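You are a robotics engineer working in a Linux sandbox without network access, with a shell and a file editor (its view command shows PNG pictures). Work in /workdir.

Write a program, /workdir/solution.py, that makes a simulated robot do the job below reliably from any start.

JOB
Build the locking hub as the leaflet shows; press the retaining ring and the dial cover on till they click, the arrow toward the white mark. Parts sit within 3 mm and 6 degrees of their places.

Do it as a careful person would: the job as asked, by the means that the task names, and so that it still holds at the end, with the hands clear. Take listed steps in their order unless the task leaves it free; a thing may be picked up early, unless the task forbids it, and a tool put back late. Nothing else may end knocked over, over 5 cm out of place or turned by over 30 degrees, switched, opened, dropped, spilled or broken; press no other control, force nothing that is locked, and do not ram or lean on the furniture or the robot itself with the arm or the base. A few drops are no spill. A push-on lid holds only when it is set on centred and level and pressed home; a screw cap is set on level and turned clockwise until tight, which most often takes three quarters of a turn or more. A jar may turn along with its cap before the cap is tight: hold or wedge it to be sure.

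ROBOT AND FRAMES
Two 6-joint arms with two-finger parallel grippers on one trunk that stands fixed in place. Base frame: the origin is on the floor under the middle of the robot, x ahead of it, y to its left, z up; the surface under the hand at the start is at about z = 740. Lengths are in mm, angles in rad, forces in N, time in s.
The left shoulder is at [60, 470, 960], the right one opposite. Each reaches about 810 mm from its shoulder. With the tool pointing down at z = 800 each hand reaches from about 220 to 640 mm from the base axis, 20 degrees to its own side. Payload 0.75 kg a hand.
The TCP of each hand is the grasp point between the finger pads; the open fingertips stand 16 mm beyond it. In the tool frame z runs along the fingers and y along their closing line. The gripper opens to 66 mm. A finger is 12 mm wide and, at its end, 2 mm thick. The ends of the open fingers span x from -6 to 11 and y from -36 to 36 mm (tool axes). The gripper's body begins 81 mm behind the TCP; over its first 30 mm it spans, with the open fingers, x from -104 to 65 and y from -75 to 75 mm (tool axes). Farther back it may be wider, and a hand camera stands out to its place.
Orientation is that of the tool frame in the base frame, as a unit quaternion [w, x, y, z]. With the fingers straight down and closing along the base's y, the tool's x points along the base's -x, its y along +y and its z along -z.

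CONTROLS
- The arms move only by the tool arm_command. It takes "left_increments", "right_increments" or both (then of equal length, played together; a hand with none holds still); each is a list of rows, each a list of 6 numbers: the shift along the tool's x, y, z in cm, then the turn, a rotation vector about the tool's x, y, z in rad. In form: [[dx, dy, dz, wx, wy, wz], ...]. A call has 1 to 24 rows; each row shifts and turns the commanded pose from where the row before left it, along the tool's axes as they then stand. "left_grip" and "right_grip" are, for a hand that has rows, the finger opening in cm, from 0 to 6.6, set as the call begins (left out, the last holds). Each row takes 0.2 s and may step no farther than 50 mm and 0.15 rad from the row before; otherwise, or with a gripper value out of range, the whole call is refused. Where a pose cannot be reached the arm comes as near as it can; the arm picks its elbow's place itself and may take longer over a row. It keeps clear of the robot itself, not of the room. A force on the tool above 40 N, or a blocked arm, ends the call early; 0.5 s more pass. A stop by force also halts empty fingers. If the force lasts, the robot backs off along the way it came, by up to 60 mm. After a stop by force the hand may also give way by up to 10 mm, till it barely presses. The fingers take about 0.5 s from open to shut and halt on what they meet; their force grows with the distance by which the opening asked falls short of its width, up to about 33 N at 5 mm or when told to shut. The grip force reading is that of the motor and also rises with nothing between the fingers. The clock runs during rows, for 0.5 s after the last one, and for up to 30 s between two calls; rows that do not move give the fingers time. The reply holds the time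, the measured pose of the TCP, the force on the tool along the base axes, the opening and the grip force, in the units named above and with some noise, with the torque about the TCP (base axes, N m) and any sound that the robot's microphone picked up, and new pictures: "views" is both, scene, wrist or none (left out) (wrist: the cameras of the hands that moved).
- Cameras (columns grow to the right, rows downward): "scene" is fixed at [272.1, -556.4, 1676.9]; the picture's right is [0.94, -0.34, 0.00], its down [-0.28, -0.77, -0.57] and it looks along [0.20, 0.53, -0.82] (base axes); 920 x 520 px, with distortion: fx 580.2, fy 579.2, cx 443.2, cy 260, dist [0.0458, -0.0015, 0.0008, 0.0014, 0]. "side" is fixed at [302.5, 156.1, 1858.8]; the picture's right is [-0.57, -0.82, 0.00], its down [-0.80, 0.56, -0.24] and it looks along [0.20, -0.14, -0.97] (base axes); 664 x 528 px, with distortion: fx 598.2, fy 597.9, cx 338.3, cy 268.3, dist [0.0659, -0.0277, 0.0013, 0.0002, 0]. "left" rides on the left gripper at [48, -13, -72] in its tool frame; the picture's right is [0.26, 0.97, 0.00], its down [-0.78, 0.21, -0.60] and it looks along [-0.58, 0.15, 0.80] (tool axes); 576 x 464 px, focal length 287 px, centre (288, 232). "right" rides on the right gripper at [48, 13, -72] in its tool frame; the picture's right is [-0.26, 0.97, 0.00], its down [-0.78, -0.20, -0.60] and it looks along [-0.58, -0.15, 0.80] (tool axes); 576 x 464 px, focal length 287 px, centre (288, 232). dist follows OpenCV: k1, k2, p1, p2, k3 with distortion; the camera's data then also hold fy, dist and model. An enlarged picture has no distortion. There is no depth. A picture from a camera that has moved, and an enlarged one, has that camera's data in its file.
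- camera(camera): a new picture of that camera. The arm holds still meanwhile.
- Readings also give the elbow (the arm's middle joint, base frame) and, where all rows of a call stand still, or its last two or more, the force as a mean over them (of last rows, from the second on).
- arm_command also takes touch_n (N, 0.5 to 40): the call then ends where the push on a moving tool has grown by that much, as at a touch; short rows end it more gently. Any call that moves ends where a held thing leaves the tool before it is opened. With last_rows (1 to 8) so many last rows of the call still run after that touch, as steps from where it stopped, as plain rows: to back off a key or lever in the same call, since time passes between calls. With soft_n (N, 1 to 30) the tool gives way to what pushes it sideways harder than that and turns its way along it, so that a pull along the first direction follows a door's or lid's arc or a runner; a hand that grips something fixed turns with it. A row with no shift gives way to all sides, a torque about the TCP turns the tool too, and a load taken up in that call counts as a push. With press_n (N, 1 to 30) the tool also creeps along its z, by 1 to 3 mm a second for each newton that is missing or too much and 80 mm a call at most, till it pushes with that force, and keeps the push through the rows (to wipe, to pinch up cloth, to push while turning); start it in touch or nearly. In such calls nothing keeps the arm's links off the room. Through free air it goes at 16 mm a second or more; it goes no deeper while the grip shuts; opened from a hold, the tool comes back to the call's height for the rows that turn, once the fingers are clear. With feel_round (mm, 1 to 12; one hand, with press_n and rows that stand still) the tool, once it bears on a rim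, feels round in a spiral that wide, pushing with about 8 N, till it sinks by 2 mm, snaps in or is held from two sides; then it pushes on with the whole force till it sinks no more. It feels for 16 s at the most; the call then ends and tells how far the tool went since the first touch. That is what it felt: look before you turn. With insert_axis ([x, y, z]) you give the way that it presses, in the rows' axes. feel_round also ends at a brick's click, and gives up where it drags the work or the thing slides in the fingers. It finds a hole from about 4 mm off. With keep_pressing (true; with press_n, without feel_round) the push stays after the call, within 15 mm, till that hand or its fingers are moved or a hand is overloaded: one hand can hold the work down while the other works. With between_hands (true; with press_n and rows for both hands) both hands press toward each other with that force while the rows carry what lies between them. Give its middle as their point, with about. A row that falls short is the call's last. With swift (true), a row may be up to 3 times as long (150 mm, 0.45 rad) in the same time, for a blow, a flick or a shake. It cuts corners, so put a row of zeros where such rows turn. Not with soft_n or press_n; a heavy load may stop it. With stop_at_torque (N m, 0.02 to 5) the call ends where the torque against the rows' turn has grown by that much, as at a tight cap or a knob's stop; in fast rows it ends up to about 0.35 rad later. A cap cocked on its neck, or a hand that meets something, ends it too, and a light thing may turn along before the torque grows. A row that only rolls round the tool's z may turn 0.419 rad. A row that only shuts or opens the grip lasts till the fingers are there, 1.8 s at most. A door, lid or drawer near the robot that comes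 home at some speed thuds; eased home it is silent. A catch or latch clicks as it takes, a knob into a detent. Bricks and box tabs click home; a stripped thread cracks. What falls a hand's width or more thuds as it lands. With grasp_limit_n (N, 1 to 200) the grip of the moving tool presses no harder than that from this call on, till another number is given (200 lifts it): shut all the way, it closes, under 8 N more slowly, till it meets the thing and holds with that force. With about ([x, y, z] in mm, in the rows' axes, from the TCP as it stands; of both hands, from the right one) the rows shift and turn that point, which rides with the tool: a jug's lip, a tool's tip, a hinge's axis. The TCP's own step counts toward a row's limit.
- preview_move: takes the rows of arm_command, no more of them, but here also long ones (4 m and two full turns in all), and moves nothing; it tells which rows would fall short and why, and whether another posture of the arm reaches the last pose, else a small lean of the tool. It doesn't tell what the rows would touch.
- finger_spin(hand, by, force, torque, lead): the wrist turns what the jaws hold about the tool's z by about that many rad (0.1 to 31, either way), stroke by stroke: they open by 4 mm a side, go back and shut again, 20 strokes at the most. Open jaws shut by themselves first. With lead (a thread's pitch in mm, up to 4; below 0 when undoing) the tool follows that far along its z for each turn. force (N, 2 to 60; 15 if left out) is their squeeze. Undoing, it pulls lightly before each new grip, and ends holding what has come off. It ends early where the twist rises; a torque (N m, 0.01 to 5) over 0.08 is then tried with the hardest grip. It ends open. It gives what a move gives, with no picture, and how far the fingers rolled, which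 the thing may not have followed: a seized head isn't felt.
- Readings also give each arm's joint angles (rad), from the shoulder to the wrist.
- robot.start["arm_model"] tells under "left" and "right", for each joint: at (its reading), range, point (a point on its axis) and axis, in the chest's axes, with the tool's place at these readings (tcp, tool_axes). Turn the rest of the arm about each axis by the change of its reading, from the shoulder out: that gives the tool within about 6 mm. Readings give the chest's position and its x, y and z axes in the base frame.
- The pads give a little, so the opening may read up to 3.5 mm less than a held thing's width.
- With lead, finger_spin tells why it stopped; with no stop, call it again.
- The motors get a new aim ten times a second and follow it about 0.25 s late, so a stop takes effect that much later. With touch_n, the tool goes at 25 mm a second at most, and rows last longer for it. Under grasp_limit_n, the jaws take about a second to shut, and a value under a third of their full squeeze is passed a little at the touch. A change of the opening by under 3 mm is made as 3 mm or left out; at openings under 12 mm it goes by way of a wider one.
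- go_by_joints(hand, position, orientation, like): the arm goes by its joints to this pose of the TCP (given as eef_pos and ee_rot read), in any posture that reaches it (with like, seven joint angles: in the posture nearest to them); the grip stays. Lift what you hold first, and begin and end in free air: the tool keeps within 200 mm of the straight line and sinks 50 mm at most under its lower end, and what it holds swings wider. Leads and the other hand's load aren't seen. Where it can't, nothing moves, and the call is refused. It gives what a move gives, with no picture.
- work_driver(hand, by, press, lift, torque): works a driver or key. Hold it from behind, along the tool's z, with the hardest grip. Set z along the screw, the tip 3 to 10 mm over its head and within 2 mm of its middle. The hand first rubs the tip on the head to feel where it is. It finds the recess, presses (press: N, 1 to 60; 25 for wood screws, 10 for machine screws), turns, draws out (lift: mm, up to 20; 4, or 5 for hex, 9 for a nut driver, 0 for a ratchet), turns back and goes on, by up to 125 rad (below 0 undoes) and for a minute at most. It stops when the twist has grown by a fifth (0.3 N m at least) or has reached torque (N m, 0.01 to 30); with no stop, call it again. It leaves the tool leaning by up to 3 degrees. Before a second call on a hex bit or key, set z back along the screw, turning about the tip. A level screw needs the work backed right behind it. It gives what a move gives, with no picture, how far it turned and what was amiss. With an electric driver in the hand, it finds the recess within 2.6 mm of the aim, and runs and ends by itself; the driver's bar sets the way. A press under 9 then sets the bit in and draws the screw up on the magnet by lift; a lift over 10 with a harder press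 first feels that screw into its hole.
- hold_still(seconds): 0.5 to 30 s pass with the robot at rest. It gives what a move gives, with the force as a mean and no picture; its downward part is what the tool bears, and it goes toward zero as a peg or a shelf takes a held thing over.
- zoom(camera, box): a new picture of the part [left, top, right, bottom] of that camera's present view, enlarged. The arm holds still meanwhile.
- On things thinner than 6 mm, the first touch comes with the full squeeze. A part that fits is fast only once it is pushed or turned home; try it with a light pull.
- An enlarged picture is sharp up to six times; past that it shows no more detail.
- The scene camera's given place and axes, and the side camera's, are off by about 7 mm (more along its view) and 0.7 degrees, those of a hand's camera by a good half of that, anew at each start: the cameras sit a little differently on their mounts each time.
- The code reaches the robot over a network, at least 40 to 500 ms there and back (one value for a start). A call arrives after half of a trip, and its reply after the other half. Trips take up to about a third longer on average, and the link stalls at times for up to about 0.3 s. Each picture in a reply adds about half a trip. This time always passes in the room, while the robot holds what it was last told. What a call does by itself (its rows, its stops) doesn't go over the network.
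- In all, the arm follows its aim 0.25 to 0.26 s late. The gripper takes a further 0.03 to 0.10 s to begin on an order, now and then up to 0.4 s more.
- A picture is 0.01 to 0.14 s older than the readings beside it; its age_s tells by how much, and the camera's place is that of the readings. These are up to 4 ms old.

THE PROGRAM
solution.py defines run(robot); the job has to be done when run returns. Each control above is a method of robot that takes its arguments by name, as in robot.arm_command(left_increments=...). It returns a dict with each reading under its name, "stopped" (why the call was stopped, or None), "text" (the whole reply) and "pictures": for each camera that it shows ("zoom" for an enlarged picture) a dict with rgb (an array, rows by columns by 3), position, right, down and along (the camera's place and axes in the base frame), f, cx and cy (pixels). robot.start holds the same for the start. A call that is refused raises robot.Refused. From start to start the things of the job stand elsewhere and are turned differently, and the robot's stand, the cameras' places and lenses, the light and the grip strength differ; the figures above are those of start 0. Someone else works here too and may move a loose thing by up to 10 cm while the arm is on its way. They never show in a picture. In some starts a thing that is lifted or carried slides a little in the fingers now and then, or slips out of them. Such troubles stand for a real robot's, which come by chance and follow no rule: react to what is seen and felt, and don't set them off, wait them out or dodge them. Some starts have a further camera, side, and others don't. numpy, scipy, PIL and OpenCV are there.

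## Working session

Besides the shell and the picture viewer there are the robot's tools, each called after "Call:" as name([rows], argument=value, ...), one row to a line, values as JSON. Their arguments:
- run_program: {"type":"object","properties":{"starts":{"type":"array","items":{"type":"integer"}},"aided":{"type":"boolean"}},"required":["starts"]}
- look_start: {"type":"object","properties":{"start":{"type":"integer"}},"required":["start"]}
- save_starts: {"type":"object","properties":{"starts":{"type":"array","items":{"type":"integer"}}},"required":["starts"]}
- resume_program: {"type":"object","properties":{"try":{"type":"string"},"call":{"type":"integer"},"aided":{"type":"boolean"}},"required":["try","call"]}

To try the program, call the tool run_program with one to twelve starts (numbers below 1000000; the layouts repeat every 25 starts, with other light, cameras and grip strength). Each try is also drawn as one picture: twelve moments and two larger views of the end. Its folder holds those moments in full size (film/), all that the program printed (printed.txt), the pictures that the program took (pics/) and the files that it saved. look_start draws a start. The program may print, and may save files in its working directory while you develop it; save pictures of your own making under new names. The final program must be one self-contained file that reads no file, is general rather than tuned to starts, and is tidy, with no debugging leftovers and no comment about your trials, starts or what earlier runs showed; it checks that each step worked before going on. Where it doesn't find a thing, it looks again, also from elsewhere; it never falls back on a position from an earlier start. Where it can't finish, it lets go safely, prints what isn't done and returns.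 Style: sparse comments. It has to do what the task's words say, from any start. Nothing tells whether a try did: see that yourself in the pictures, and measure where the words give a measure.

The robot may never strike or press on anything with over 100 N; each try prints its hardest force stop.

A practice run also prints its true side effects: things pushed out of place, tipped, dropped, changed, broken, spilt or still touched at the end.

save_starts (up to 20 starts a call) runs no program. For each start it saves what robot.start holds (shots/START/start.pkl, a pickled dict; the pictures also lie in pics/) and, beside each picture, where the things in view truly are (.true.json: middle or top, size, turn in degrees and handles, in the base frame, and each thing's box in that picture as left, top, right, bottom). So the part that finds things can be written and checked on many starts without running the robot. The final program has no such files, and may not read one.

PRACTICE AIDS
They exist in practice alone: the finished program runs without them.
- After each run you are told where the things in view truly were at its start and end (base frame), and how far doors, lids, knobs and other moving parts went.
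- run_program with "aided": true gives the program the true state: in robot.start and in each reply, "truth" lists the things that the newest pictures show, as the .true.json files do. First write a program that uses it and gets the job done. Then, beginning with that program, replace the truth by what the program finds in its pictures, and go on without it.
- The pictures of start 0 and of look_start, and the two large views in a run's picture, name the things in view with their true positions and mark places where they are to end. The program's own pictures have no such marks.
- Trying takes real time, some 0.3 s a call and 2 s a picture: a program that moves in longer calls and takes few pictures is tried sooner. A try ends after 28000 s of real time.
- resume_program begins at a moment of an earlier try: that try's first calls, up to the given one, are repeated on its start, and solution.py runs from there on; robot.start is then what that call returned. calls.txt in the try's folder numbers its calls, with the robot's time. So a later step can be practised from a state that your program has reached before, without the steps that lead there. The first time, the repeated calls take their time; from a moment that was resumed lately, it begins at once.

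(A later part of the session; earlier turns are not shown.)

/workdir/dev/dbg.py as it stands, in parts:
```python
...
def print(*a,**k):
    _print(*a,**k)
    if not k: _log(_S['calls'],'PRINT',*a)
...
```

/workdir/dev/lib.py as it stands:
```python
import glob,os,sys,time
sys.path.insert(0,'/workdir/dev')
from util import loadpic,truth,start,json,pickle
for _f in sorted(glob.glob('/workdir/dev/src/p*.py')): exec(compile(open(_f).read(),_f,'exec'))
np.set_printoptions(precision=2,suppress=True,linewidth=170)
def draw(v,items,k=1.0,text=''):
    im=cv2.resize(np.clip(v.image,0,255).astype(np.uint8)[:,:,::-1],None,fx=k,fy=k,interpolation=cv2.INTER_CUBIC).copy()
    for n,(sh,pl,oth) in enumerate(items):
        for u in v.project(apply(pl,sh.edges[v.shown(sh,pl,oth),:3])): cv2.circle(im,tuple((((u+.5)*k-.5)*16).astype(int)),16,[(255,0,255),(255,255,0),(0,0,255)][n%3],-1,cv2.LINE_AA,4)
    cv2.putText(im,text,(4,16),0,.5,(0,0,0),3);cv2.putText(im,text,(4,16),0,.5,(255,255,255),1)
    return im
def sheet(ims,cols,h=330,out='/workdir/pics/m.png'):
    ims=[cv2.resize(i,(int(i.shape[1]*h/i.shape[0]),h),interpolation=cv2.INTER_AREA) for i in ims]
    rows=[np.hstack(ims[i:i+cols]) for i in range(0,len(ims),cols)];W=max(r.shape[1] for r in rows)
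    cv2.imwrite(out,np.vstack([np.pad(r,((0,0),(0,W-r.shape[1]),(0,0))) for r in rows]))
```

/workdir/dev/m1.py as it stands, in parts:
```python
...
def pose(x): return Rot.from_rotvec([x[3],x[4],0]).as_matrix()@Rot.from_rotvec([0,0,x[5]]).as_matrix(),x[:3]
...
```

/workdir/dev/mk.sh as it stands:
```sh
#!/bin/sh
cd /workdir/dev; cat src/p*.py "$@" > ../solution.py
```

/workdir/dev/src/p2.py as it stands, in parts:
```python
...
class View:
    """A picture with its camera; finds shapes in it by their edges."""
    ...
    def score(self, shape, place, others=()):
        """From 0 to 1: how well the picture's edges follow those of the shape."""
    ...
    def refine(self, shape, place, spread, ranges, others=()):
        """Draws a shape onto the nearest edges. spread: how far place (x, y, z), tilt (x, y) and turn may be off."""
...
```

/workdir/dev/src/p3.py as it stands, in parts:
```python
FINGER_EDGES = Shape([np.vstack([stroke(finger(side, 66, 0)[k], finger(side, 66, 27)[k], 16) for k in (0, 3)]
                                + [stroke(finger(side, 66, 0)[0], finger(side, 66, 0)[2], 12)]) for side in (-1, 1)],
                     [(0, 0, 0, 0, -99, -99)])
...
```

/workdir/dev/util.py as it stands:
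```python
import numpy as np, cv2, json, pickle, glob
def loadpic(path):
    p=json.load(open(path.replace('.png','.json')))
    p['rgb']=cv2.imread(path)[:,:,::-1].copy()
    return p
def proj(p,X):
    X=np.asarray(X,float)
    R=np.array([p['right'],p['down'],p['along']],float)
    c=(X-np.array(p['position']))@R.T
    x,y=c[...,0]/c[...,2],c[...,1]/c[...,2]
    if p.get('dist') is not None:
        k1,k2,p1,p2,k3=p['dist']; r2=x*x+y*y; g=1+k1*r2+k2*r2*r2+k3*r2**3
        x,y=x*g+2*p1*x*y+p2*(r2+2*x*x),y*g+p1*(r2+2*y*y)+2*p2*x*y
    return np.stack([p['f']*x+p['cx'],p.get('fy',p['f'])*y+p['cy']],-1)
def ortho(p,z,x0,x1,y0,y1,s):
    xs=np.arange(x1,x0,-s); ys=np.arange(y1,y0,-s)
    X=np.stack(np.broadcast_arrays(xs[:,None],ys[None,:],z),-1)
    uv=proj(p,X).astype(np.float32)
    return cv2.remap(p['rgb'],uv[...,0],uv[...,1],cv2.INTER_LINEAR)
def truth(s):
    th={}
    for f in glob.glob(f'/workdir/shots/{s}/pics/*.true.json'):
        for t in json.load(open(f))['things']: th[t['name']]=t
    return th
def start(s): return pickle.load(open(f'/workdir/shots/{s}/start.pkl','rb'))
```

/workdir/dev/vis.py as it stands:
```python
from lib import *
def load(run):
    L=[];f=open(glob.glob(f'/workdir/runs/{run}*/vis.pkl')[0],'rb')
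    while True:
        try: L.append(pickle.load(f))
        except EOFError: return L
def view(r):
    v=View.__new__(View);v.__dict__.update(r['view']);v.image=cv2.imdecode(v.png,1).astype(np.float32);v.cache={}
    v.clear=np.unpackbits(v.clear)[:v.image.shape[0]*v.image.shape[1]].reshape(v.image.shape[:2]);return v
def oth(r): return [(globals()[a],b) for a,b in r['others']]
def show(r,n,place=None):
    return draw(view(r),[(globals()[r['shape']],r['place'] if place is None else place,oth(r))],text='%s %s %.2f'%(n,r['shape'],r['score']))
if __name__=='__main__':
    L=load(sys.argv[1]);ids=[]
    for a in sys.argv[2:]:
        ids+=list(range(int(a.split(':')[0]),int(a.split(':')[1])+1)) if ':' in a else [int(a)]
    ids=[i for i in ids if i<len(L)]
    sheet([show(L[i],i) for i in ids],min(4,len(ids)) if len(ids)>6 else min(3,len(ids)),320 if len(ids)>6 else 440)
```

```bash
cd /workdir/dev; echo '{}' > cfg.json; rm -rf src_bak_d; cp -r src src_bak_d; ./mk.sh; cat ../runs/060_start1014/printed.txt; python - <<'E'
from lib import *
T=truth(14)
for k,t in T.items(): print(k,{a:b for a,b in t.items() if a not in('name','box')})
s=start(14)
print(s['arm_model']['right'])
print(s['chest position'])
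E
cat t27.py | head -60
```

```text
Trying again: the thrust washer is not where it was.
Stopped: the drive gear is out of reach. Not fitted: drive gear, retaining ring, return spring, clutch ring, cam cup, dial spring, dial cover
thrust washer {'centre': [445.0, 179.0, 762.0], 'size': [54.0, 54.0, 4.0], 'yaw': -92.0, 'tilt': 0, 'foot_top_z': [760.0, 764.0]}
drive gear {'centre': [680.0, -102.0, 758.0], 'size': [51.0, 51.0, 26.0], 'yaw': 169.0, 'tilt': 13, 'foot_top_z': [739.0, 777.0]}
return spring {'centre': [536.0, 187.0, 757.0], 'size': [63.0, 63.0, 14.0], 'yaw': 99.0, 'tilt': 0, 'foot_top_z': [750.0, 764.0]}
dial spring {'centre': [688.0, -288.0, 746.0], 'size': [30.0, 30.0, 12.0], 'yaw': -147.0, 'tilt': 0, 'foot_top_z': [740.0, 752.0]}
clutch ring {'centre': [512.0, -378.0, 746.0], 'size': [85.0, 79.0, 12.0], 'yaw': 142.0, 'tilt': 0, 'foot_top_z': [740.0, 752.0]}
cam cup {'centre': [255.0, -245.0, 753.0], 'size': [62.0, 62.0, 26.0], 'yaw': -22.0, 'tilt': 0, 'foot_top_z': [740.0, 766.0]}
retaining ring {'centre': [441.0, 89.0, 762.0], 'size': [40.0, 40.0, 5.0], 'yaw': -92.0, 'tilt': 0, 'foot_top_z': [760.0, 765.0]}
dial cover {'centre': [698.0, -522.0, 766.0], 'size': [100.0, 100.0, 52.0], 'yaw': 170.0, 'tilt': 0, 'foot_top_z': [740.0, 792.0]}
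parts board {'centre': [498.0, 132.0, 750.0], 'size': [190.0, 220.0, 20.0], 'yaw': -92.0, 'tilt': 0, 'foot_top_z': [740.0, 760.0]}
{'at': [-0.7765, 0.04503, 0.0, 1.49557, -0.00227, 1.63974, -0.77702], 'range': [[-3.05433, 3.05433], [-1.81514, 1.22173], [0.0, 0.0], [0.03491, 3.10669], [-3.05433, 3.05433], [-1.8326, 2.19911], [-3.05433, 3.05433]], 'point': [[60.0, -470.0, -48.0], [60.0, -470.0, 0.0], [60.0, -470.0, 0.0], [112.1, -521.2, 297.0], [254.7, -661.3, 303.0], [326.0, -731.3, 306.1], [322.9, -728.6, 201.4]], 'axis': [[0.0, 0.0, 1.0], [0.7008, 0.7133, 0.0], [0.0, 0.0, 0.0], [0.7008, 0.7133, 0.0], [0.713, -0.7005, 0.0301], [0.7009, 0.7133, -0.0023], [-0.0292, 0.0256, -0.9992]], 'slides': [False, False, False, False, False, False, False], 'tcp': [320.2, -726.2, 106.5], 'tool_axes': [[-0.9996, 0.0001, 0.0285], [0.0009, 0.9997, 0.0256], [-0.0284, 0.0256, -0.9993]]}
[0.0, 0.2, 960.1]
import glob,re,numpy as np,collections
S=collections.defaultdict(list);T=collections.defaultdict(list)
for d in sorted(glob.glob('/workdir/runs/049*')+glob.glob('/workdir/runs/05[246]*')):
    L=open(d+'/log.txt').read().split('\n');last={};seen={};name=None
    for l in L:
        m=re.match(r'\d+ fit (.*)',l)
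        if m: name=m[1].strip()
        m=re.match(r'\s+T (\w+ \w+) \[([^\]]*)\] (\S+) (\S+)',l)
        if m: last[m[1]]=(np.array(m[2].split(','),float),float(m[3]),float(m[4]))
        m=re.match(r'\s+\d+ see_seat \(\d+\) \[([^\]]*)\] tilt \[([^\]]*)\]',l)
        if m: seen[name]=np.array(m[1].split(),float)
    if len(seen)<8: continue
    hub=np.array([560,round(last['drive gear'][0][1]/50)*50])
    for n in seen:
        T[n].append((np.linalg.norm(last[n][0][:2]-hub),np.linalg.norm(seen[n][:2]),last[n][2],last[n][1],d[-3:]))
for n in T:
    a=sorted(T[n],reverse=True);print(n,len(a),'true/seen',' '.join('%.1f/%.1f'%x[:2] for x in a[:9]),'max seen %.1f'%max(x[1] for x in a),'max tilt',max(x[2] for x in a))
print(sorted(x[3] for x in T['dial cover']))
```

Call:
look_start(start=14)

```text
time_s: 0.0
left_eef_pos: [325.5, 140.3, 1051.1]
left_ee_rot: [-0.004, 0.0, 1.0, 0.004]
left_ft_force: [-0.6, 0.1, 0.4]
left_moment: [0.0, -0.01, -0.03]
left_width: 66.0
left_gripper_force: 0.1
left_joint angles: [0.892, 0.229, 0.0, 1.302, 0.002, 1.625, 0.892]
left_elbow: [139.0, 371.9, 1238.9]
right_eef_pos: [320.3, -726.2, 1066.4]
right_ee_rot: [-0.014, 0.0, 1.0, 0.013]
right_ft_force: [0.0, 1.0, 0.2]
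right_moment: [0.04, 0.02, 0.01]
right_width: 66.0
right_gripper_force: 0.0
right_joint angles: [-0.777, 0.045, 0.0, 1.496, -0.002, 1.639, -0.777]
right_elbow: [112.1, -521.0, 1257.0]
chest position: [0.0, 0.2, 960.1]
chest axes: [[1.0, 0.0, 0.0], [0.0, 1.0, 0.0], [0.0, 0.0, 1.0]]
pictures: runs/065_start14/pics/000_scene.png, runs/065_start14/pics/000_right.png, runs/065_start14/pics/000_left.png, runs/065_start14/pics/000_side.png
```

View /workdir/runs/065_start14/pics/000_scene.png

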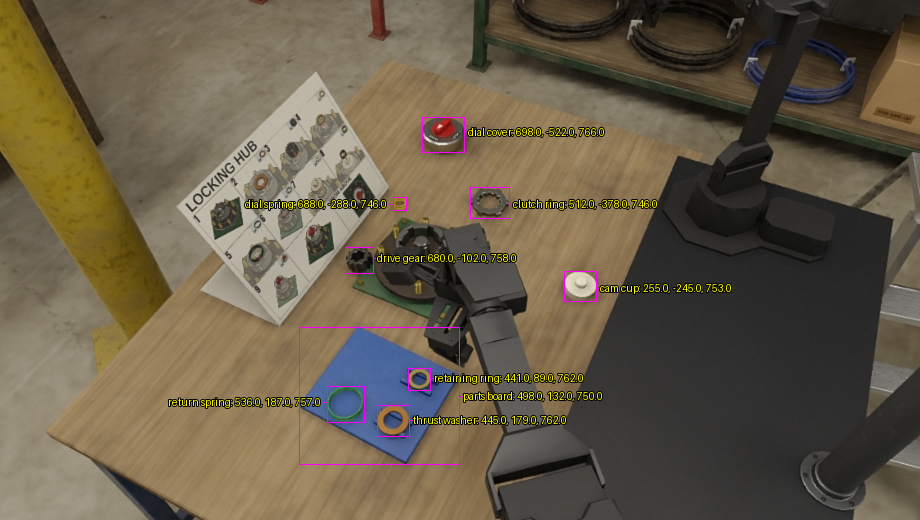

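```bash
cd /workdir/dev; cat t28.py; ls ../runs/060_start1014/pics | grep png | tail -5
```

```text
from lib import *
import vis
ims=[]
for run,sh in (('054_start202','GEAR'),('056_start300','CLUTCH')):
    L=vis.load(run);ids=[i for i,r in enumerate(L) if r['shape']==sh and r['reach']==7];print(ids,[round(L[i]['score'],2) for i in ids],[L[i]['call'] for i in ids])
    for i in (ids[0],ids[-1]):
        v=vis.view(L[i]);v.image=255*(v.image/255)**0.7;ims.append(draw(v,[],text='%s %d'%(run,i)))
L=vis.load('056_start301');i=[i for i,r in enumerate(L) if r['shape']=='GEAR' and r['reach']==7][0];v=vis.view(L[i]);v.image=255*(v.image/255)**0.7;ims[0]=draw(v,[],text='301 upright')
sheet(ims,2,464)
099_zoom.png
104_zoom.png
113_zoom.png
119_zoom.png
121_zoom.png
```

```bash
cd /workdir; cat dev/src/p*.py | cmp - solution.py && echo clean; grep -n "open(\|pickle\|truth\|_log" solution.py; awk 'length>120' solution.py; python -m pyflakes solution.py 2>&1 | head; md5sum solution.py
```

```text
clean
python3.13: No module named pyflakes
83fee51a975c907ba46a2d67d72631c7  solution.py
```

Call:
run_program(starts=[1022,1023,1024,1025,1026,1027,1028,1029,1030,1031,1032,1033])

```text
start 1022: the program ran to its end; ended at 722 s after 515 calls; force stops 0; side effects: none; picture: runs/066_start1022/film.png
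truly, at the start (base frame, mm): thrust washer middle [549.0, 282.0, 762.0], turned -81.0 degrees; drive gear middle [336.0, 12.0, 753.0], turned -92.0 degrees; return spring middle [713.0, 281.0, 757.0], turned 64.0 degrees; dial spring middle [400.0, -115.0, 746.0], turned -136.0 degrees; clutch ring middle [543.0, -272.0, 746.0], turned -146.0 degrees; cam cup middle [549.0, -443.0, 753.0], turned -114.0 degrees; retaining ring middle [563.0, 193.0, 762.0], turned -81.0 degrees; dial cover middle [307.0, -150.0, 766.0], turned 178.0 degrees; parts board middle [610.0, 246.0, 750.0], turned -81.0 degrees
truly, at the end (base frame, mm): thrust washer middle [560.0, -50.0, 797.0], turned -119.0 degrees; drive gear middle [560.0, -50.0, 812.0], turned -90.0 degrees; return spring middle [561.0, -50.0, 802.0], turned 6.0 degrees; dial spring middle [559.0, -50.0, 843.0], turned -108.0 degrees; clutch ring middle [560.0, -49.0, 815.0], turned -150.0 degrees; cam cup middle [559.0, -50.0, 834.0], turned -57.0 degrees; retaining ring middle [560.0, -50.0, 828.0], turned -131.0 degrees; dial cover middle [560.0, -50.0, 848.0], turned -90.0 degrees; parts board middle [610.0, 247.0, 750.0], turned -81.0 degrees
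Trying again: the drive gear is not where it was.
Trying again: the cam cup has slipped.

start 1023: the program ran to its end; ended at 636 s after 473 calls; force stops 0; side effects: none; picture: runs/066_start1023/film.png
truly, at the start (base frame, mm): thrust washer middle [463.0, 167.0, 762.0], turned -86.0 degrees; drive gear middle [699.0, 117.0, 753.0], turned -115.0 degrees; return spring middle [378.0, -42.0, 747.0], turned 2.0 degrees; dial spring middle [673.0, -346.0, 746.0], turned -165.0 degrees; clutch ring middle [368.0, -161.0, 746.0], turned -111.0 degrees; cam cup middle [431.0, -442.0, 753.0], turned 52.0 degrees; retaining ring middle [469.0, 77.0, 762.0], turned -86.0 degrees; dial cover middle [619.0, -476.0, 766.0], turned 40.0 degrees; parts board middle [521.0, 126.0, 750.0], turned -86.0 degrees
truly, at the end (base frame, mm): thrust washer middle [560.0, -150.0, 797.0], turned -165.0 degrees; drive gear middle [560.0, -150.0, 812.0], turned -90.0 degrees; return spring middle [560.0, -150.0, 802.0], turned -12.0 degrees; dial spring middle [560.0, -150.0, 843.0], turned -149.0 degrees; clutch ring middle [560.0, -150.0, 815.0], turned -89.0 degrees; cam cup middle [560.0, -150.0, 834.0], turned 99.0 degrees; retaining ring middle [560.0, -150.0, 828.0], turned -166.0 degrees; dial cover middle [560.0, -150.0, 848.0], turned -91.0 degrees
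Trying again: the arm was stopped on its way.

start 1024: the program ran to its end; ended at 637 s after 492 calls; force stops 0; side effects: none; picture: runs/066_start1024/film.png
truly, at the start (base frame, mm): thrust washer middle [554.0, 168.0, 762.0], turned -83.0 degrees; drive gear middle [718.0, 142.0, 763.0], turned 70.0 degrees; return spring middle [326.0, -12.0, 747.0], turned 125.0 degrees; dial spring middle [379.0, -107.0, 746.0], turned -16.0 degrees; clutch ring middle [386.0, -303.0, 746.0], turned -173.0 degrees; cam cup middle [510.0, -412.0, 753.0], turned -78.0 degrees; retaining ring middle [564.0, 78.0, 762.0], turned -83.0 degrees; dial cover middle [675.0, -473.0, 766.0], turned 15.0 degrees; parts board middle [613.0, 129.0, 750.0], turned -83.0 degrees
truly, at the end (base frame, mm): thrust washer middle [560.0, -150.0, 797.0], turned -152.0 degrees; drive gear middle [560.0, -150.0, 812.0], turned 90.0 degrees; return spring middle [562.0, -150.0, 802.0], turned 104.0 degrees; dial spring middle [559.0, -150.0, 843.0], turned -20.0 degrees; clutch ring middle [560.0, -151.0, 815.0], turned -150.0 degrees; cam cup middle [559.0, -150.0, 834.0], turned -66.0 degrees; retaining ring middle [560.0, -150.0, 828.0], turned -167.0 degrees; dial cover middle [560.0, -150.0, 848.0], turned -91.0 degrees

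start 1025: the program ran to its end; ended at 692 s after 508 calls; force stops 0; side effects: none; picture: runs/066_start1025/film.png
truly, at the start (base frame, mm): thrust washer middle [539.0, 275.0, 762.0], turned -65.0 degrees; drive gear middle [576.0, 364.0, 759.0], turned -170.0 degrees; return spring middle [374.0, -4.0, 747.0], turned -129.0 degrees; dial spring middle [412.0, -87.0, 746.0], turned -127.0 degrees; clutch ring middle [498.0, -266.0, 746.0], turned 100.0 degrees; cam cup middle [380.0, -301.0, 753.0], turned -125.0 degrees; retaining ring middle [577.0, 193.0, 762.0], turned -65.0 degrees; dial cover middle [651.0, -325.0, 766.0], turned -162.0 degrees; parts board middle [608.0, 257.0, 750.0], turned -65.0 degrees
truly, at the end (base frame, mm): thrust washer middle [560.0, -50.0, 797.0], turned -157.0 degrees; drive gear middle [560.0, -50.0, 812.0], turned 150.0 degrees; return spring middle [560.0, -50.0, 802.0], turned -146.0 degrees; dial spring middle [559.0, -50.0, 843.0], turned -111.0 degrees; clutch ring middle [560.0, -50.0, 815.0], turned 90.0 degrees; cam cup middle [559.0, -50.0, 834.0], turned 173.0 degrees; retaining ring middle [560.0, -50.0, 828.0], turned -160.0 degrees; dial cover middle [560.0, -50.0, 848.0], turned -91.0 degrees; parts board middle [608.0, 259.0, 750.0], turned -66.0 degrees

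start 1026: the program ran to its end; ended at 585 s after 469 calls; force stops 0; side effects: none; picture: runs/066_start1026/film.png
truly, at the start (base frame, mm): thrust washer middle [538.0, 194.0, 762.0], turned -122.0 degrees; drive gear middle [413.0, -60.0, 753.0], turned -6.0 degrees; return spring middle [602.0, 124.0, 757.0], turned -60.0 degrees; dial spring middle [414.0, -241.0, 746.0], turned -20.0 degrees; clutch ring middle [640.0, -363.0, 746.0], turned -23.0 degrees; cam cup middle [333.0, -391.0, 753.0], turned -8.0 degrees; retaining ring middle [491.0, 117.0, 762.0], turned -122.0 degrees; dial cover middle [617.0, -504.0, 766.0], turned 25.0 degrees; parts board middle [562.0, 127.0, 750.0], turned -122.0 degrees
truly, at the end (base frame, mm): thrust washer middle [560.0, -150.0, 797.0], turned 166.0 degrees; drive gear middle [560.0, -150.0, 812.0], turned -30.0 degrees; return spring middle [559.0, -150.0, 802.0], turned -114.0 degrees; dial spring middle [559.0, -151.0, 843.0], turned -30.0 degrees; clutch ring middle [560.0, -150.0, 815.0], turned -30.0 degrees; cam cup middle [559.0, -150.0, 834.0], turned -33.0 degrees; retaining ring middle [560.0, -150.0, 828.0], turned -145.0 degrees; dial cover middle [560.0, -150.0, 848.0], turned -90.0 degrees

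start 1027: the program ran to its end; ended at 626 s after 444 calls; force stops 0; side effects: none; picture: runs/066_start1027/film.png
truly, at the start (base frame, mm): thrust washer middle [486.0, 193.0, 762.0], turned -111.0 degrees; drive gear middle [638.0, 89.0, 759.0], turned -133.0 degrees; return spring middle [365.0, -49.0, 747.0], turned 149.0 degrees; dial spring middle [453.0, -337.0, 746.0], turned 101.0 degrees; clutch ring middle [590.0, -312.0, 746.0], turned -13.0 degrees; cam cup middle [355.0, -214.0, 753.0], turned 49.0 degrees; retaining ring middle [453.0, 109.0, 762.0], turned -111.0 degrees; dial cover middle [537.0, -441.0, 766.0], turned 73.0 degrees; parts board middle [521.0, 131.0, 750.0], turned -111.0 degrees
truly, at the end (base frame, mm): thrust washer middle [560.0, -150.0, 797.0], turned -167.0 degrees; drive gear middle [560.0, -150.0, 812.0], turned -150.0 degrees; return spring middle [560.0, -149.0, 802.0], turned 120.0 degrees; dial spring middle [560.0, -149.0, 843.0], turned 109.0 degrees; clutch ring middle [561.0, -150.0, 815.0], turned 30.0 degrees; cam cup middle [560.0, -149.0, 834.0], turned 57.0 degrees; retaining ring middle [560.0, -150.0, 828.0], turned 168.0 degrees; dial cover middle [560.0, -150.0, 848.0], turned -89.0 degrees; parts board middle [521.0, 131.0, 750.0], turned -111.0 degrees
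Trying again: the retaining ring is not in the fingers.

start 1028: the program ran to its end; ended at 456 s after 375 calls; force stops 0; side effects: none; picture: runs/066_start1028/film.png
truly, at the start (base frame, mm): thrust washer middle [523.0, 71.0, 762.0], turned -83.0 degrees; drive gear middle [406.0, -128.0, 753.0], turned 116.0 degrees; return spring middle [353.0, 12.0, 747.0], turned -168.0 degrees; dial spring middle [523.0, -398.0, 746.0], turned 65.0 degrees; clutch ring middle [345.0, -238.0, 746.0], turned 179.0 degrees; cam cup middle [606.0, -485.0, 753.0], turned 164.0 degrees; retaining ring middle [534.0, -18.0, 762.0], turned -83.0 degrees; dial cover middle [405.0, -434.0, 766.0], turned -98.0 degrees; parts board middle [583.0, 33.0, 750.0], turned -83.0 degrees
truly, at the end (base frame, mm): thrust washer middle [561.0, -250.0, 797.0], turned 169.0 degrees; drive gear middle [560.0, -250.0, 812.0], turned 90.0 degrees; return spring middle [561.0, -251.0, 802.0], turned 150.0 degrees; dial spring middle [560.0, -249.0, 843.0], turned 82.0 degrees; clutch ring middle [560.0, -250.0, 815.0], turned 150.0 degrees; cam cup middle [559.0, -250.0, 834.0], turned -179.0 degrees; retaining ring middle [560.0, -250.0, 828.0], turned -79.0 degrees; dial cover middle [560.0, -250.0, 848.0], turned -90.0 degrees

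start 1029: the program ran to its end; ended at 677 s after 514 calls; force stops 0; side effects: none; picture: runs/066_start1029/film.png
truly, at the start (base frame, mm): thrust washer middle [505.0, 244.0, 762.0], turned -87.0 degrees; drive gear middle [378.0, 22.0, 753.0], turned -101.0 degrees; return spring middle [679.0, 237.0, 755.0], turned 79.0 degrees; dial spring middle [324.0, -343.0, 746.0], turned 118.0 degrees; clutch ring middle [522.0, -273.0, 746.0], turned -159.0 degrees; cam cup middle [328.0, -188.0, 753.0], turned 54.0 degrees; retaining ring middle [510.0, 155.0, 762.0], turned -87.0 degrees; dial cover middle [701.0, -312.0, 766.0], turned 91.0 degrees; parts board middle [563.0, 203.0, 750.0], turned -87.0 degrees
truly, at the end (base frame, mm): thrust washer middle [560.0, -50.0, 797.0], turned -179.0 degrees; drive gear middle [560.0, -50.0, 812.0], turned -89.0 degrees; return spring middle [559.0, -51.0, 802.0], turned -38.0 degrees; dial spring middle [560.0, -51.0, 843.0], turned 61.0 degrees; clutch ring middle [560.0, -50.0, 815.0], turned -149.0 degrees; cam cup middle [560.0, -51.0, 834.0], turned -4.0 degrees; retaining ring middle [560.0, -50.0, 828.0], turned -161.0 degrees; dial cover middle [560.0, -50.0, 848.0], turned -90.0 degrees; parts board middle [563.0, 203.0, 750.0], turned -87.0 degrees

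start 1030: the program ran to its end; ended at 745 s after 491 calls; force stops 0; side effects: none; picture: runs/066_start1030/film.png
truly, at the start (base frame, mm): thrust washer middle [461.0, 218.0, 762.0], turned -65.0 degrees; drive gear middle [662.0, 199.0, 761.0], turned 129.0 degrees; return spring middle [355.0, 4.0, 747.0], turned -169.0 degrees; dial spring middle [368.0, -238.0, 746.0], turned 57.0 degrees; clutch ring middle [640.0, -336.0, 746.0], turned -153.0 degrees; cam cup middle [347.0, -129.0, 753.0], turned 129.0 degrees; retaining ring middle [499.0, 136.0, 762.0], turned -65.0 degrees; dial cover middle [456.0, -374.0, 766.0], turned 138.0 degrees; parts board middle [530.0, 200.0, 750.0], turned -65.0 degrees
truly, at the end (base frame, mm): thrust washer middle [560.0, -100.0, 797.0], turned -27.0 degrees; drive gear middle [560.0, -100.0, 812.0], turned -90.0 degrees; return spring middle [561.0, -100.0, 802.0], turned 177.0 degrees; clutch ring middle [560.0, -99.0, 815.0], turned -150.0 degrees; cam cup middle [559.0, -100.0, 834.0], turned 102.0 degrees; retaining ring middle [560.0, -100.0, 828.0], turned 172.0 degrees; dial cover middle [560.0, -100.0, 848.0], turned -90.0 degrees; parts board middle [530.0, 201.0, 750.0], turned -65.0 degrees
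Trying again: the thrust washer is not in the fingers.

start 1031: the program ran to its end; ended at 360 s after 297 calls; force stops 0; side effects: none; picture: runs/066_start1031/film.png
truly, at the start (base frame, mm): thrust washer middle [426.0, 168.0, 762.0], turned -84.0 degrees; drive gear middle [496.0, 215.0, 763.0], turned -9.0 degrees; return spring middle [404.0, -171.0, 747.0], turned -51.0 degrees; dial spring middle [500.0, -498.0, 746.0], turned 70.0 degrees; clutch ring middle [672.0, -354.0, 746.0], turned 54.0 degrees; cam cup middle [346.0, -330.0, 753.0], turned -74.0 degrees; retaining ring middle [436.0, 79.0, 762.0], turned -84.0 degrees; dial cover middle [508.0, -370.0, 766.0], turned -118.0 degrees; parts board middle [486.0, 129.0, 750.0], turned -84.0 degrees
truly, at the end (base frame, mm): thrust washer middle [426.0, 168.0, 762.0], turned -84.0 degrees; drive gear middle [496.0, 215.0, 763.0], turned -9.0 degrees; return spring middle [404.0, -171.0, 747.0], turned -51.0 degrees; dial spring middle [500.0, -498.0, 746.0], turned 70.0 degrees; clutch ring middle [672.0, -354.0, 746.0], turned 54.0 degrees; cam cup middle [346.0, -330.0, 753.0], turned -74.0 degrees; retaining ring middle [436.0, 79.0, 762.0], turned -84.0 degrees; dial cover middle [508.0, -370.0, 766.0], turned -118.0 degrees; parts board middle [486.0, 129.0, 750.0], turned -84.0 degrees
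Trying again: the thrust washer is not in the fingers.
Trying again: the thrust washer is not in the fingers.
Trying again: the thrust washer is not in the fingers.
Trying again: the thrust washer is not in the fingers.
Trying again: the thrust washer is not in the fingers.
Trying again: the thrust washer is not in the fingers.
Trying again: the thrust washer is not in the fingers.
Trying again: the thrust washer is not in the fingers.
Trying again: the thrust washer is not in the fingers.
Trying again: the thrust washer is not in the fingers.
Stopped: the thrust washer could not be fitted. Not fitted: thrust washer, drive gear, retaining ring, return spring, clutch ring, cam cup, dial spring, dial cover

start 1032: the program ran to its end; ended at 764 s after 567 calls; force stops 0; side effects: none; picture: runs/066_start1032/film.png
truly, at the start (base frame, mm): thrust washer middle [467.0, 229.0, 762.0], turned -87.0 degrees; drive gear middle [406.0, 142.0, 760.0], turned 2.0 degrees; return spring middle [664.0, 148.0, 752.0], turned 119.0 degrees; dial spring middle [326.0, 29.0, 746.0], turned -53.0 degrees; clutch ring middle [589.0, -293.0, 746.0], turned 36.0 degrees; cam cup middle [445.0, -265.0, 753.0], turned -178.0 degrees; retaining ring middle [472.0, 139.0, 762.0], turned -87.0 degrees; dial cover middle [550.0, -443.0, 766.0], turned 157.0 degrees; parts board middle [525.0, 187.0, 750.0], turned -87.0 degrees
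truly, at the end (base frame, mm): thrust washer middle [560.0, -50.0, 797.0], turned 180.0 degrees; drive gear middle [560.0, -50.0, 812.0], turned -29.0 degrees; return spring middle [561.0, -49.0, 802.0], turned -146.0 degrees; dial spring middle [559.0, -50.0, 843.0], turned -78.0 degrees; clutch ring middle [560.0, -50.0, 815.0], turned 30.0 degrees; cam cup middle [560.0, -49.0, 834.0], turned 101.0 degrees; retaining ring middle [560.0, -50.0, 828.0], turned -154.0 degrees; dial cover middle [560.0, -50.0, 848.0], turned -90.0 degrees; parts board middle [525.0, 187.0, 750.0], turned -87.0 degrees
Trying again: the thrust washer has slipped.
Trying again: the thrust washer is not in the fingers.
Trying again: the drive gear is not where it was.

start 1033: the program ran to its end; ended at 633 s after 485 calls; force stops 0; side effects: none; picture: runs/066_start1033/film.png
truly, at the start (base frame, mm): thrust washer middle [470.0, 151.0, 762.0], turned -88.0 degrees; drive gear middle [732.0, 190.0, 753.0], turned 78.0 degrees; return spring middle [614.0, 52.0, 757.0], turned 22.0 degrees; dial spring middle [373.0, -271.0, 746.0], turned 61.0 degrees; clutch ring middle [377.0, -158.0, 746.0], turned -165.0 degrees; cam cup middle [393.0, -466.0, 753.0], turned -128.0 degrees; retaining ring middle [472.0, 61.0, 762.0], turned -88.0 degrees; dial cover middle [591.0, -362.0, 766.0], turned 81.0 degrees; parts board middle [526.0, 107.0, 750.0], turned -88.0 degrees
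truly, at the end (base frame, mm): thrust washer middle [560.0, -150.0, 797.0], turned -155.0 degrees; drive gear middle [560.0, -150.0, 812.0], turned 90.0 degrees; return spring middle [559.0, -150.0, 802.0], turned -10.0 degrees; dial spring middle [562.0, -151.0, 843.0], turned 87.0 degrees; clutch ring middle [560.0, -150.0, 815.0], turned -150.0 degrees; cam cup middle [561.0, -150.0, 834.0], turned -53.0 degrees; retaining ring middle [560.0, -150.0, 828.0], turned -101.0 degrees; dial cover middle [560.0, -150.0, 848.0], turned -89.0 degrees
Trying again: the thrust washer is not where it was.
```

```bash
cd /workdir/dev; ./mk.sh dbg.py
```

```text
(no output)
```

Call:
run_program(starts=[1031,1023], aided=true)

```text
start 1031: the program ran to its end; ended at 528 s after 426 calls; force stops 0; side effects: none; picture: runs/067_start1031/film.png
truly, at the start (base frame, mm): thrust washer middle [426.0, 168.0, 762.0], turned -84.0 degrees; drive gear middle [496.0, 215.0, 763.0], turned -9.0 degrees; return spring middle [404.0, -171.0, 747.0], turned -51.0 degrees; dial spring middle [500.0, -498.0, 746.0], turned 70.0 degrees; clutch ring middle [672.0, -354.0, 746.0], turned 54.0 degrees; cam cup middle [346.0, -330.0, 753.0], turned -74.0 degrees; retaining ring middle [436.0, 79.0, 762.0], turned -84.0 degrees; dial cover middle [508.0, -370.0, 766.0], turned -118.0 degrees; parts board middle [486.0, 129.0, 750.0], turned -84.0 degrees
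truly, at the end (base frame, mm): thrust washer middle [560.0, -150.0, 797.0], turned -166.0 degrees; drive gear middle [560.0, -150.0, 812.0], turned -90.0 degrees; return spring middle [559.0, -149.0, 802.0], turned -72.0 degrees; dial spring middle [560.0, -150.0, 843.0], turned 97.0 degrees; clutch ring middle [560.0, -150.0, 815.0], turned 91.0 degrees; cam cup middle [560.0, -150.0, 834.0], turned -32.0 degrees; retaining ring middle [560.0, -150.0, 828.0], turned -53.0 degrees; dial cover middle [560.0, -150.0, 848.0], turned -90.0 degrees; parts board middle [485.0, 128.0, 750.0], turned -84.0 degrees

start 1023: the program ran to its end; ended at 648 s after 486 calls; force stops 0; side effects: none; picture: runs/067_start1023/film.png
truly, at the start (base frame, mm): thrust washer middle [463.0, 167.0, 762.0], turned -86.0 degrees; drive gear middle [699.0, 117.0, 753.0], turned -115.0 degrees; return spring middle [378.0, -42.0, 747.0], turned 2.0 degrees; dial spring middle [673.0, -346.0, 746.0], turned -165.0 degrees; clutch ring middle [368.0, -161.0, 746.0], turned -111.0 degrees; cam cup middle [431.0, -442.0, 753.0], turned 52.0 degrees; retaining ring middle [469.0, 77.0, 762.0], turned -86.0 degrees; dial cover middle [619.0, -476.0, 766.0], turned 40.0 degrees; parts board middle [521.0, 126.0, 750.0], turned -86.0 degrees
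truly, at the end (base frame, mm): thrust washer middle [560.0, -151.0, 797.0], turned -165.0 degrees; drive gear middle [560.0, -150.0, 812.0], turned -90.0 degrees; return spring middle [559.0, -151.0, 802.0], turned -12.0 degrees; dial spring middle [559.0, -150.0, 843.0], turned -149.0 degrees; clutch ring middle [561.0, -150.0, 815.0], turned -90.0 degrees; cam cup middle [560.0, -150.0, 834.0], turned 98.0 degrees; retaining ring middle [560.0, -150.0, 828.0], turned -164.0 degrees; dial cover middle [560.0, -150.0, 848.0], turned -91.0 degrees
Trying again: the arm was stopped on its way.
```

```bash
cd /workdir/dev; head -36 ../runs/067_start1031/log.txt | cut -c1-220; echo; grep -B8 -A3 "stopped on its way" ../runs/067_start1023/log.txt | cut -c1-260; head -60 ../runs/066_start1031/calls.txt | tr '\n' ';'; ls ../runs/066_start1031/pics | grep png | head -40 | tr '\n' ' '; grep -h calibrate ../runs/05[46]_*/log.txt ../runs/062*/log.txt | cut -c1-60 | awk '{printf "%s | ", $0}'
```

```text
0 survey  
  11 calibrate (0) [ 5.98 -0.81 -2.53]
   v1 HUB r60 0.81 [ 558.  -158.6  823.7] d [ -5.8 -10.9  -3.3] tilt [2.3 0.4] yaw -2.9 0.2s
  spot 14 HUB 0.88 COVER 0.68 RETURN_SPRING 0.84 WASHER 0.93 RING 0.94/0.94/0.91 DIAL_SPRING 0.83/0.60/0.83 CUP 0.90 CLUTCH 0.85 GEAR 0.81
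  11 survey (11) hub [ 562. -158.  825.] board 214 thrust [-0. -8.] drive [-0. -8.] retaining [-0. -9.] return [ 3. -8.] clutch [ 2. -5.] cam [ 5. -6.] dial [ 4. -6.] dial [ 4. -6.]
11 fit thrust washer
  11 plan (0) left lean 0 q [-0.7  -0.66  1.3   0.    0.93  0.08] spot [300.  60.]
  14 calibrate (0) [-8.21 -3.46  6.06]
   v14 WASHER r50 0.90 [426.5 170.4 762.7] d [ 0.8 10.2  6.7] tilt [-0.2 -0.6] yaw 0.0 0.0s
   v15 RAILS r3 0.45 [423.8 169.4 758.8] d [-2.4 -0.1  0.2] tilt [-0.  0.] yaw 4.7 0.1s
   v16 GEAR r20 0.82 [496.4 214.6 775.7] d [0.9 7.8 6.7] tilt [ 0.7 -0.2] yaw -10.4 0.1s
  15 plan (0) left lean 0 q [-0.69 -0.69  1.33  0.01  0.93 -0.6 ] spot [300.  60.]
  17 grip (1) 66 -> 66.0
   v17 WASHER r45 0.86 [426.2 169.8 763.2] d [-0.   0.3  0.6] tilt [-0. -0.] yaw 4.7 0.0s
18 pick left thrust washer 
  22 descend True -1.2,0.5,9 -1.0,1.5,4 0.8,0.2,2 0.6,0.2,0
   v18 WASHER r7 0.88 [426.3 169.3 763.8] d [ 0.1 -0.5  0.5] tilt [ 0.7 -0.3] yaw 4.7 0.0s
  28 descend True 0.2,0.9,11 0.5,0.9,8 0.4,0.1,8 0.6,-0.1,5 0.7,0.2,2 -1.1,-0.0,-1
   v19 WASHER r4 0.87 [426.7 169.2 764.1] d [0.2 0.  0.3] tilt [0.  0.2] yaw 4.7 0.0s
      T thrust washer [426.0, 168.0, 762.0] -83.0 0
  30 grip (1) 0 -> 52.2
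      T thrust washer [426.0, 168.0, 793.0] -83.0 0
   v20 WASHER r4 0.90 [426.9 169.1 794.7] d [ 0.1 -0.4 -0.2] tilt [-0.3  0.1] yaw 5.0 0.0s
32 put_down left 
      T thrust washer [299.0, 59.0, 754.0] -134.0 0
  37 descend False 0.2,0.3,33 0.0,0.4,30 -0.3,0.5,26 -0.5,1.1,23(F5) -0.5,1.0,23(F11)
      T thrust washer [299.0, 60.0, 744.0] -134.0 1
      T thrust washer [299.0, 60.0, 742.0] -134.0 0
  38 grip (1) 66 -> 65.8
  39 plan (0) right lean 14 q [ 1.15 -0.45  0.92 -0.01  0.89  0.12] spot None
   v21 WASHER r50 0.87 [305.3  50.8 741.6] d [  5.7 -10.3  -5.7] tilt [ 0.2 -0.2] yaw -45.5 0.0s
   v22 RAILS r3 0.00 [305.6  50.5 737.6] d [0. 0. 0.] tilt [ 0. -0.] yaw -45.5 0.1s
  43 plan (0) right lean 14 q [ 1.13 -0.47  0.98 -0.    0.85  0.1 ] spot None
  45 grip (1) 66 -> 66.0
   v23 WASHER r45 0.81 [304.3  51.9 741.3] d [-1.3  1.4 -0.3] tilt [-0.1  0.2] yaw -45.5 0.0s
46 pick right thrust washer 

   v37 GEAR r7 0.63 [706.8 134.4 762.7] d [-0.5 -2.8 -0.6] tilt [0.2 0.1] yaw 6.3 0.1s
  99 descend True 1.5,3.9,19 1.5,0.1,18 0.7,-0.7,16 0.4,0.3,11 -0.7,1.3,6 -0.5,1.3,2(F6) -0.5,1.1,0(F5) 0.2,0.4,1(F5) 0.1,0.5,-1(F5)
      T drive gear [700.0, 116.0, 753.0] -115.0 0
  100 grip (1) 0 -> 50.8
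      T drive gear [700.0, 118.0, 777.0] -115.0 0
101 put_down left 
  102 !! stopped in row 7 (left hand): the arm was blocked; the commanded pose is now the measured one
      T drive gear [691.0, 125.0, 775.0] -114.0 4
102 PRINT Trying again: the arm was stopped on its way.
102 recover
      T drive gear [690.0, 127.0, 813.0] -114.0 5
103 put_down left 
1 5.5 s arm_command;2 7.7 s arm_command;3 13.2 s arm_command;4 13.3 s zoom;5 13.5 s zoom;6 13.7 s zoom;7 13.9 s zoom;8 14.0 s zoom;9 14.2 s zoom;10 19.4 s arm_command;11 19.5 s camera;12 29.7 s arm_command;13 34.2 s arm_command;14 34.3 s zoom;15 34.8 s zoom;16 38.4 s arm_command;17 39.2 s arm_command;18 39.4 s zoom;19 40.3 s arm_command;20 41.3 s arm_command;21 42.3 s arm_command;22 43.4 s arm_command;23 43.5 s zoom;24 44.6 s arm_command;25 45.6 s arm_command;26 46.6 s arm_command;27 47.8 s arm_command;28 48.8 s arm_command;29 48.9 s zoom;30 50.2 s arm_command;31 51.9 s arm_command;32 53.5 s arm_command;33 58.9 s arm_command;34 59.8 s arm_command;35 59.9 s zoom;36 60.0 s zoom;37 60.2 s zoom;38 60.4 s zoom;39 60.5 s zoom;40 60.7 s zoom;41 66.5 s arm_command;42 68.3 s arm_command;43 68.5 s zoom;44 68.8 s zoom;45 72.1 s arm_command;46 72.9 s arm_command;47 73.0 s zoom;48 73.9 s arm_command;49 75.0 s arm_command;50 76.0 s arm_command;51 77.0 s arm_command;52 78.0 s arm_command;53 78.2 s zoom;54 79.3 s arm_command;55 80.4 s arm_command;56 81.4 s arm_command;57 82.4 s arm_command;58 83.4 s arm_command;59 83.5 s zoom;60 84.8 s arm_command;000_left.png 000_right.png 000_scene.png 000_side.png 006_zoom.png 007_zoom.png 008_zoom.png 009_zoom.png 010_zoom.png 011_zoom.png 014_right.png 018_zoom.png 019_zoom.png 023_zoom.png 029_zoom.png 036_zoom.png 044_zoom.png 045_zoom.png 046_zoom.png 047_zoom.png 048_zoom.png 049_zoom.png 053_zoom.png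 054_zoom.png 058_zoom.png 065_zoom.png 072_zoom.png 078_zoom.png 079_zoom.png 080_zoom.png 081_zoom.png 082_zoom.png 083_zoom.png 087_zoom.png 088_zoom.png 092_zoom.png 096_zoom.png 109_zoom.png 115_zoom.png 116_zoom.png   11 calibrate (0) [1.55 0.03 5.49] |   14 calibrate (0) [-6.5   0.15  1.59] |   13 calibrate (0) [ 1.26  4.13 -4.27] |   17 calibrate (0) [-0.72  2.92  0.67] |   12 calibrate (0) [-0.3   0.91 -0.61] |   15 calibrate (0) [-1.59  2.35 -1.58] |   11 calibrate (0) [ 1.33  4.83 -1.35] |   20 calibrate (0) [2.81 1.34 1.68] |   11 calibrate (0) [-5.39 -3.61  6.67] |   20 calibrate (0) [-1.79 -0.36  1.43] |   11 calibrate (0) [-6.84 -1.26  6.82] |   14 calibrate (0) [ 0.38 -0.49  0.87] |   11 calibrate (0) [-0.73 -2.47  7.18] |   15 calibrate (0) [-4.23  6.08  1.81] |   12 calibrate (0) [ 0.52 -0.75 -1.59] |   21 calibrate (0) [ 2.02  1.62 -3.42] |   12 calibrate (0) [ 4.37 -5.46  5.34] |   15 calibrate (0) [-3.44  2.67 10.85] |   11 calibrate (0) [-0.22 -0.33  4.24] |   14 calibrate (0) [ 2.58 -1.73 -2.85] |   11 calibrate (0) [-1.    1.06  4.45] |   14 calibrate (0) [1.07 1.12 5.88] |   10 calibrate (0) [1.93 3.95 3.22] |   13 calibrate (0) [-1.32  0.43  6.65] |   11 calibrate (0) [ 1.35 -0.69  2.52] |   14 calibrate (0) [1.14 1.01 3.01] |   12 calibrate (0) [-3.59 -0.38  2.7 ] |   15 calibrate (0) [0.6  4.86 1.51] |   11 calibrate (0) [ 5.52  0.68 -0.93] |   14 calibrate (0) [-0.54 -0.18 -2.46] |   11 calibrate (0) [-1.21 -1.09  1.4 ] |   14 calibrate (0) None |   15 calibrate (0) None |   18 calibrate (0) [ 8.12 -1.2  -7.33] |   12 calibrate (0) [-4.34 -0.09  5.77] |   16 calibrate (0) [-2.14 -0.83  1.48] |   12 calibrate (0) [-1.86 -0.53  2.26] |   15 calibrate (0) [-0.17 -2.74 -2.12] |   11 calibrate (0) [-3.89 -3.94  0.52] |   29 calibrate (0) [ 4.4   1.47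 -2.38] |   12 calibrate (0) [ 2.09 -1.86  1.45] |   15 calibrate (0) [ 3.16 -1.62 -3.42] |   11 calibrate (0) [-4.94 -1.85  8.61] |   15 calibrate (0) [ 1.98  0.86 -3.35] |   12 calibrate (0) [3.55 3.04 0.8 ] |   15 calibrate (0) [-0.93  4.56 -0.07] |   11 calibrate (0) [-1.26  0.11  1.34] |   14 calibrate (0) [-10.33   3.55   1.12] |   12 calibrate (0) [-3.88  2.05 10.84] |   21 calibrate (0) [ 6.12  0.7  -2.37] |   11 calibrate (0) [-2.35  3.87  5.26] |   20 calibrate (0) [2.37 1.7  2.82] |   13 calibrate (0) [ 2.12 -2.58 -7.41] |   17 calibrate (0) [-10.07   1.87  12.74] |   11 calibrate (0) [-2.26 -6.52  2.54] |   15 calibrate (0) [-2.83 -0.72  1.17] |   11 calibrate (0) [ 6.78 -3.31 -1.22] |   14 calibrate (0) [-1.87  0.21  2.31] |   12 calibrate (0) [-1.12 -0.7  -6.97] |   16 calibrate (0) [-4.04  0.2   2.47] |   11 calibrate (0) [ 4.52  1.3  -4.06] |   14 calibrate (0) [-5.78  0.26  2.17] | 
```

```bash
cd /workdir/dev; cat ../runs/066_start1031/pics/018_zoom.json; echo; cat > t31.py <<'E'
from lib import *
def mountpose(side):
    sg=1 if side=='left' else -1
    return None
S=start(0)
def lens(side):
    w,x,y,z=S[side+'_ee_rot'];tool=pose(S[side+'_eef_pos'],Rotation.from_quat([x,y,z,w]).as_rotvec())
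    return View(S['pictures'][side],inv(tool)).camera
def toolview(p,side):
    v=View(p);v.camera=lens(side);return v
def fits(p,side):
    view=toolview(p,side)
    view.image = np.dstack([3 * np.clip(view.image.max(2), 25, 75)] * 3)
    F=[view.refine(FINGER_EDGES, pose(shift), (5, 5, 5, 0, 0, 0), (8, 6, 4, 3, 2, 1, 0.7, 0.7))
                for shift in [(0, 0, 0), (4, 0, 3), (-4, 0, -3), (0, 4, 0), (0, -4, 0)]]
    return view,[(view.score(FINGER_EDGES,m),m) for m in F]
if __name__=='__main__':
    ims=[]
    for run,n in (('066_start1031',18),('066_start1031',19),('066_start1031',23),('066_start1031',29),('066_start1031',36),('067_start1031',18)):
        p=loadpic('/workdir/runs/%s/pics/%03d_zoom.png'%(run,n))
        v,F=fits(p,'left');print(run,n,*['%.2f %s'%(s,-m[:3,3]) for s,m in F])
        s,m=max(F,key=lambda t:t[0]);ims.append(draw(toolview(p,'left'),[(FINGER_EDGES,m,())],text='%d %.2f'%(n,s)))
    sheet(ims,3,400)
E
python t31.py
```

```text
{"position": [367.2, 194.3, 923.0], "right": [0.4327, 0.9015, -0.0073], "down": [0.7163, -0.3388, 0.61], "along": [0.5474, -0.2692, -0.7924], "f": 536.2, "cx": 301.1, "cy": 433.9, "age_s": 0.043}
066_start1031 18 0.48 [-3.66 -0.86 -7.62] 0.48 [-3.67 -0.87 -7.61] 0.17 [-3.95 -1.73  5.02] 0.55 [-8.74 -3.38  5.83] 0.47 [-3.63 -0.86 -7.68]
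066_start1031 19 0.27 [-6.74  1.59 -4.37] 0.27 [-6.13  0.49 -6.01] 0.04 [ 5.37 -2.36  5.15] 0.63 [-5.74 -8.19 -2.12] -0.05 [ 2.33 -0.45  3.64]
066_start1031 23 0.40 [ -2.11  -0.17 -12.07] 0.77 [-8.79 -3.5   5.87] 0.14 [-0.87  0.1  -5.34] 0.76 [-8.78 -3.51  5.85] 0.40 [ -2.11  -0.16 -12.07]
066_start1031 29 0.00 [ 5.5  -5.54  6.54] 0.53 [-6.9  -6.23  1.12] 0.00 [ 6.   -6.25  8.26] 0.53 [-6.93 -6.15  1.24] -0.04 [ 1.6  13.19 -2.71]
066_start1031 36 0.22 [ 1.44  6.41 -2.47] 0.52 [-6.47 -6.82  0.14] 0.20 [ 1.09  7.47 -1.36] 0.42 [ -3.63 -10.46  -5.86] 0.19 [ 0.57  6.96 -1.3 ]
067_start1031 18 0.49 [-4.09 -1.11 -6.53] 0.49 [-4.06 -1.1  -6.62] 0.18 [-5.14 -2.69  7.14] 0.59 [-8.78 -3.48  5.83] 0.50 [-4.12 -1.09 -6.5 ]
```

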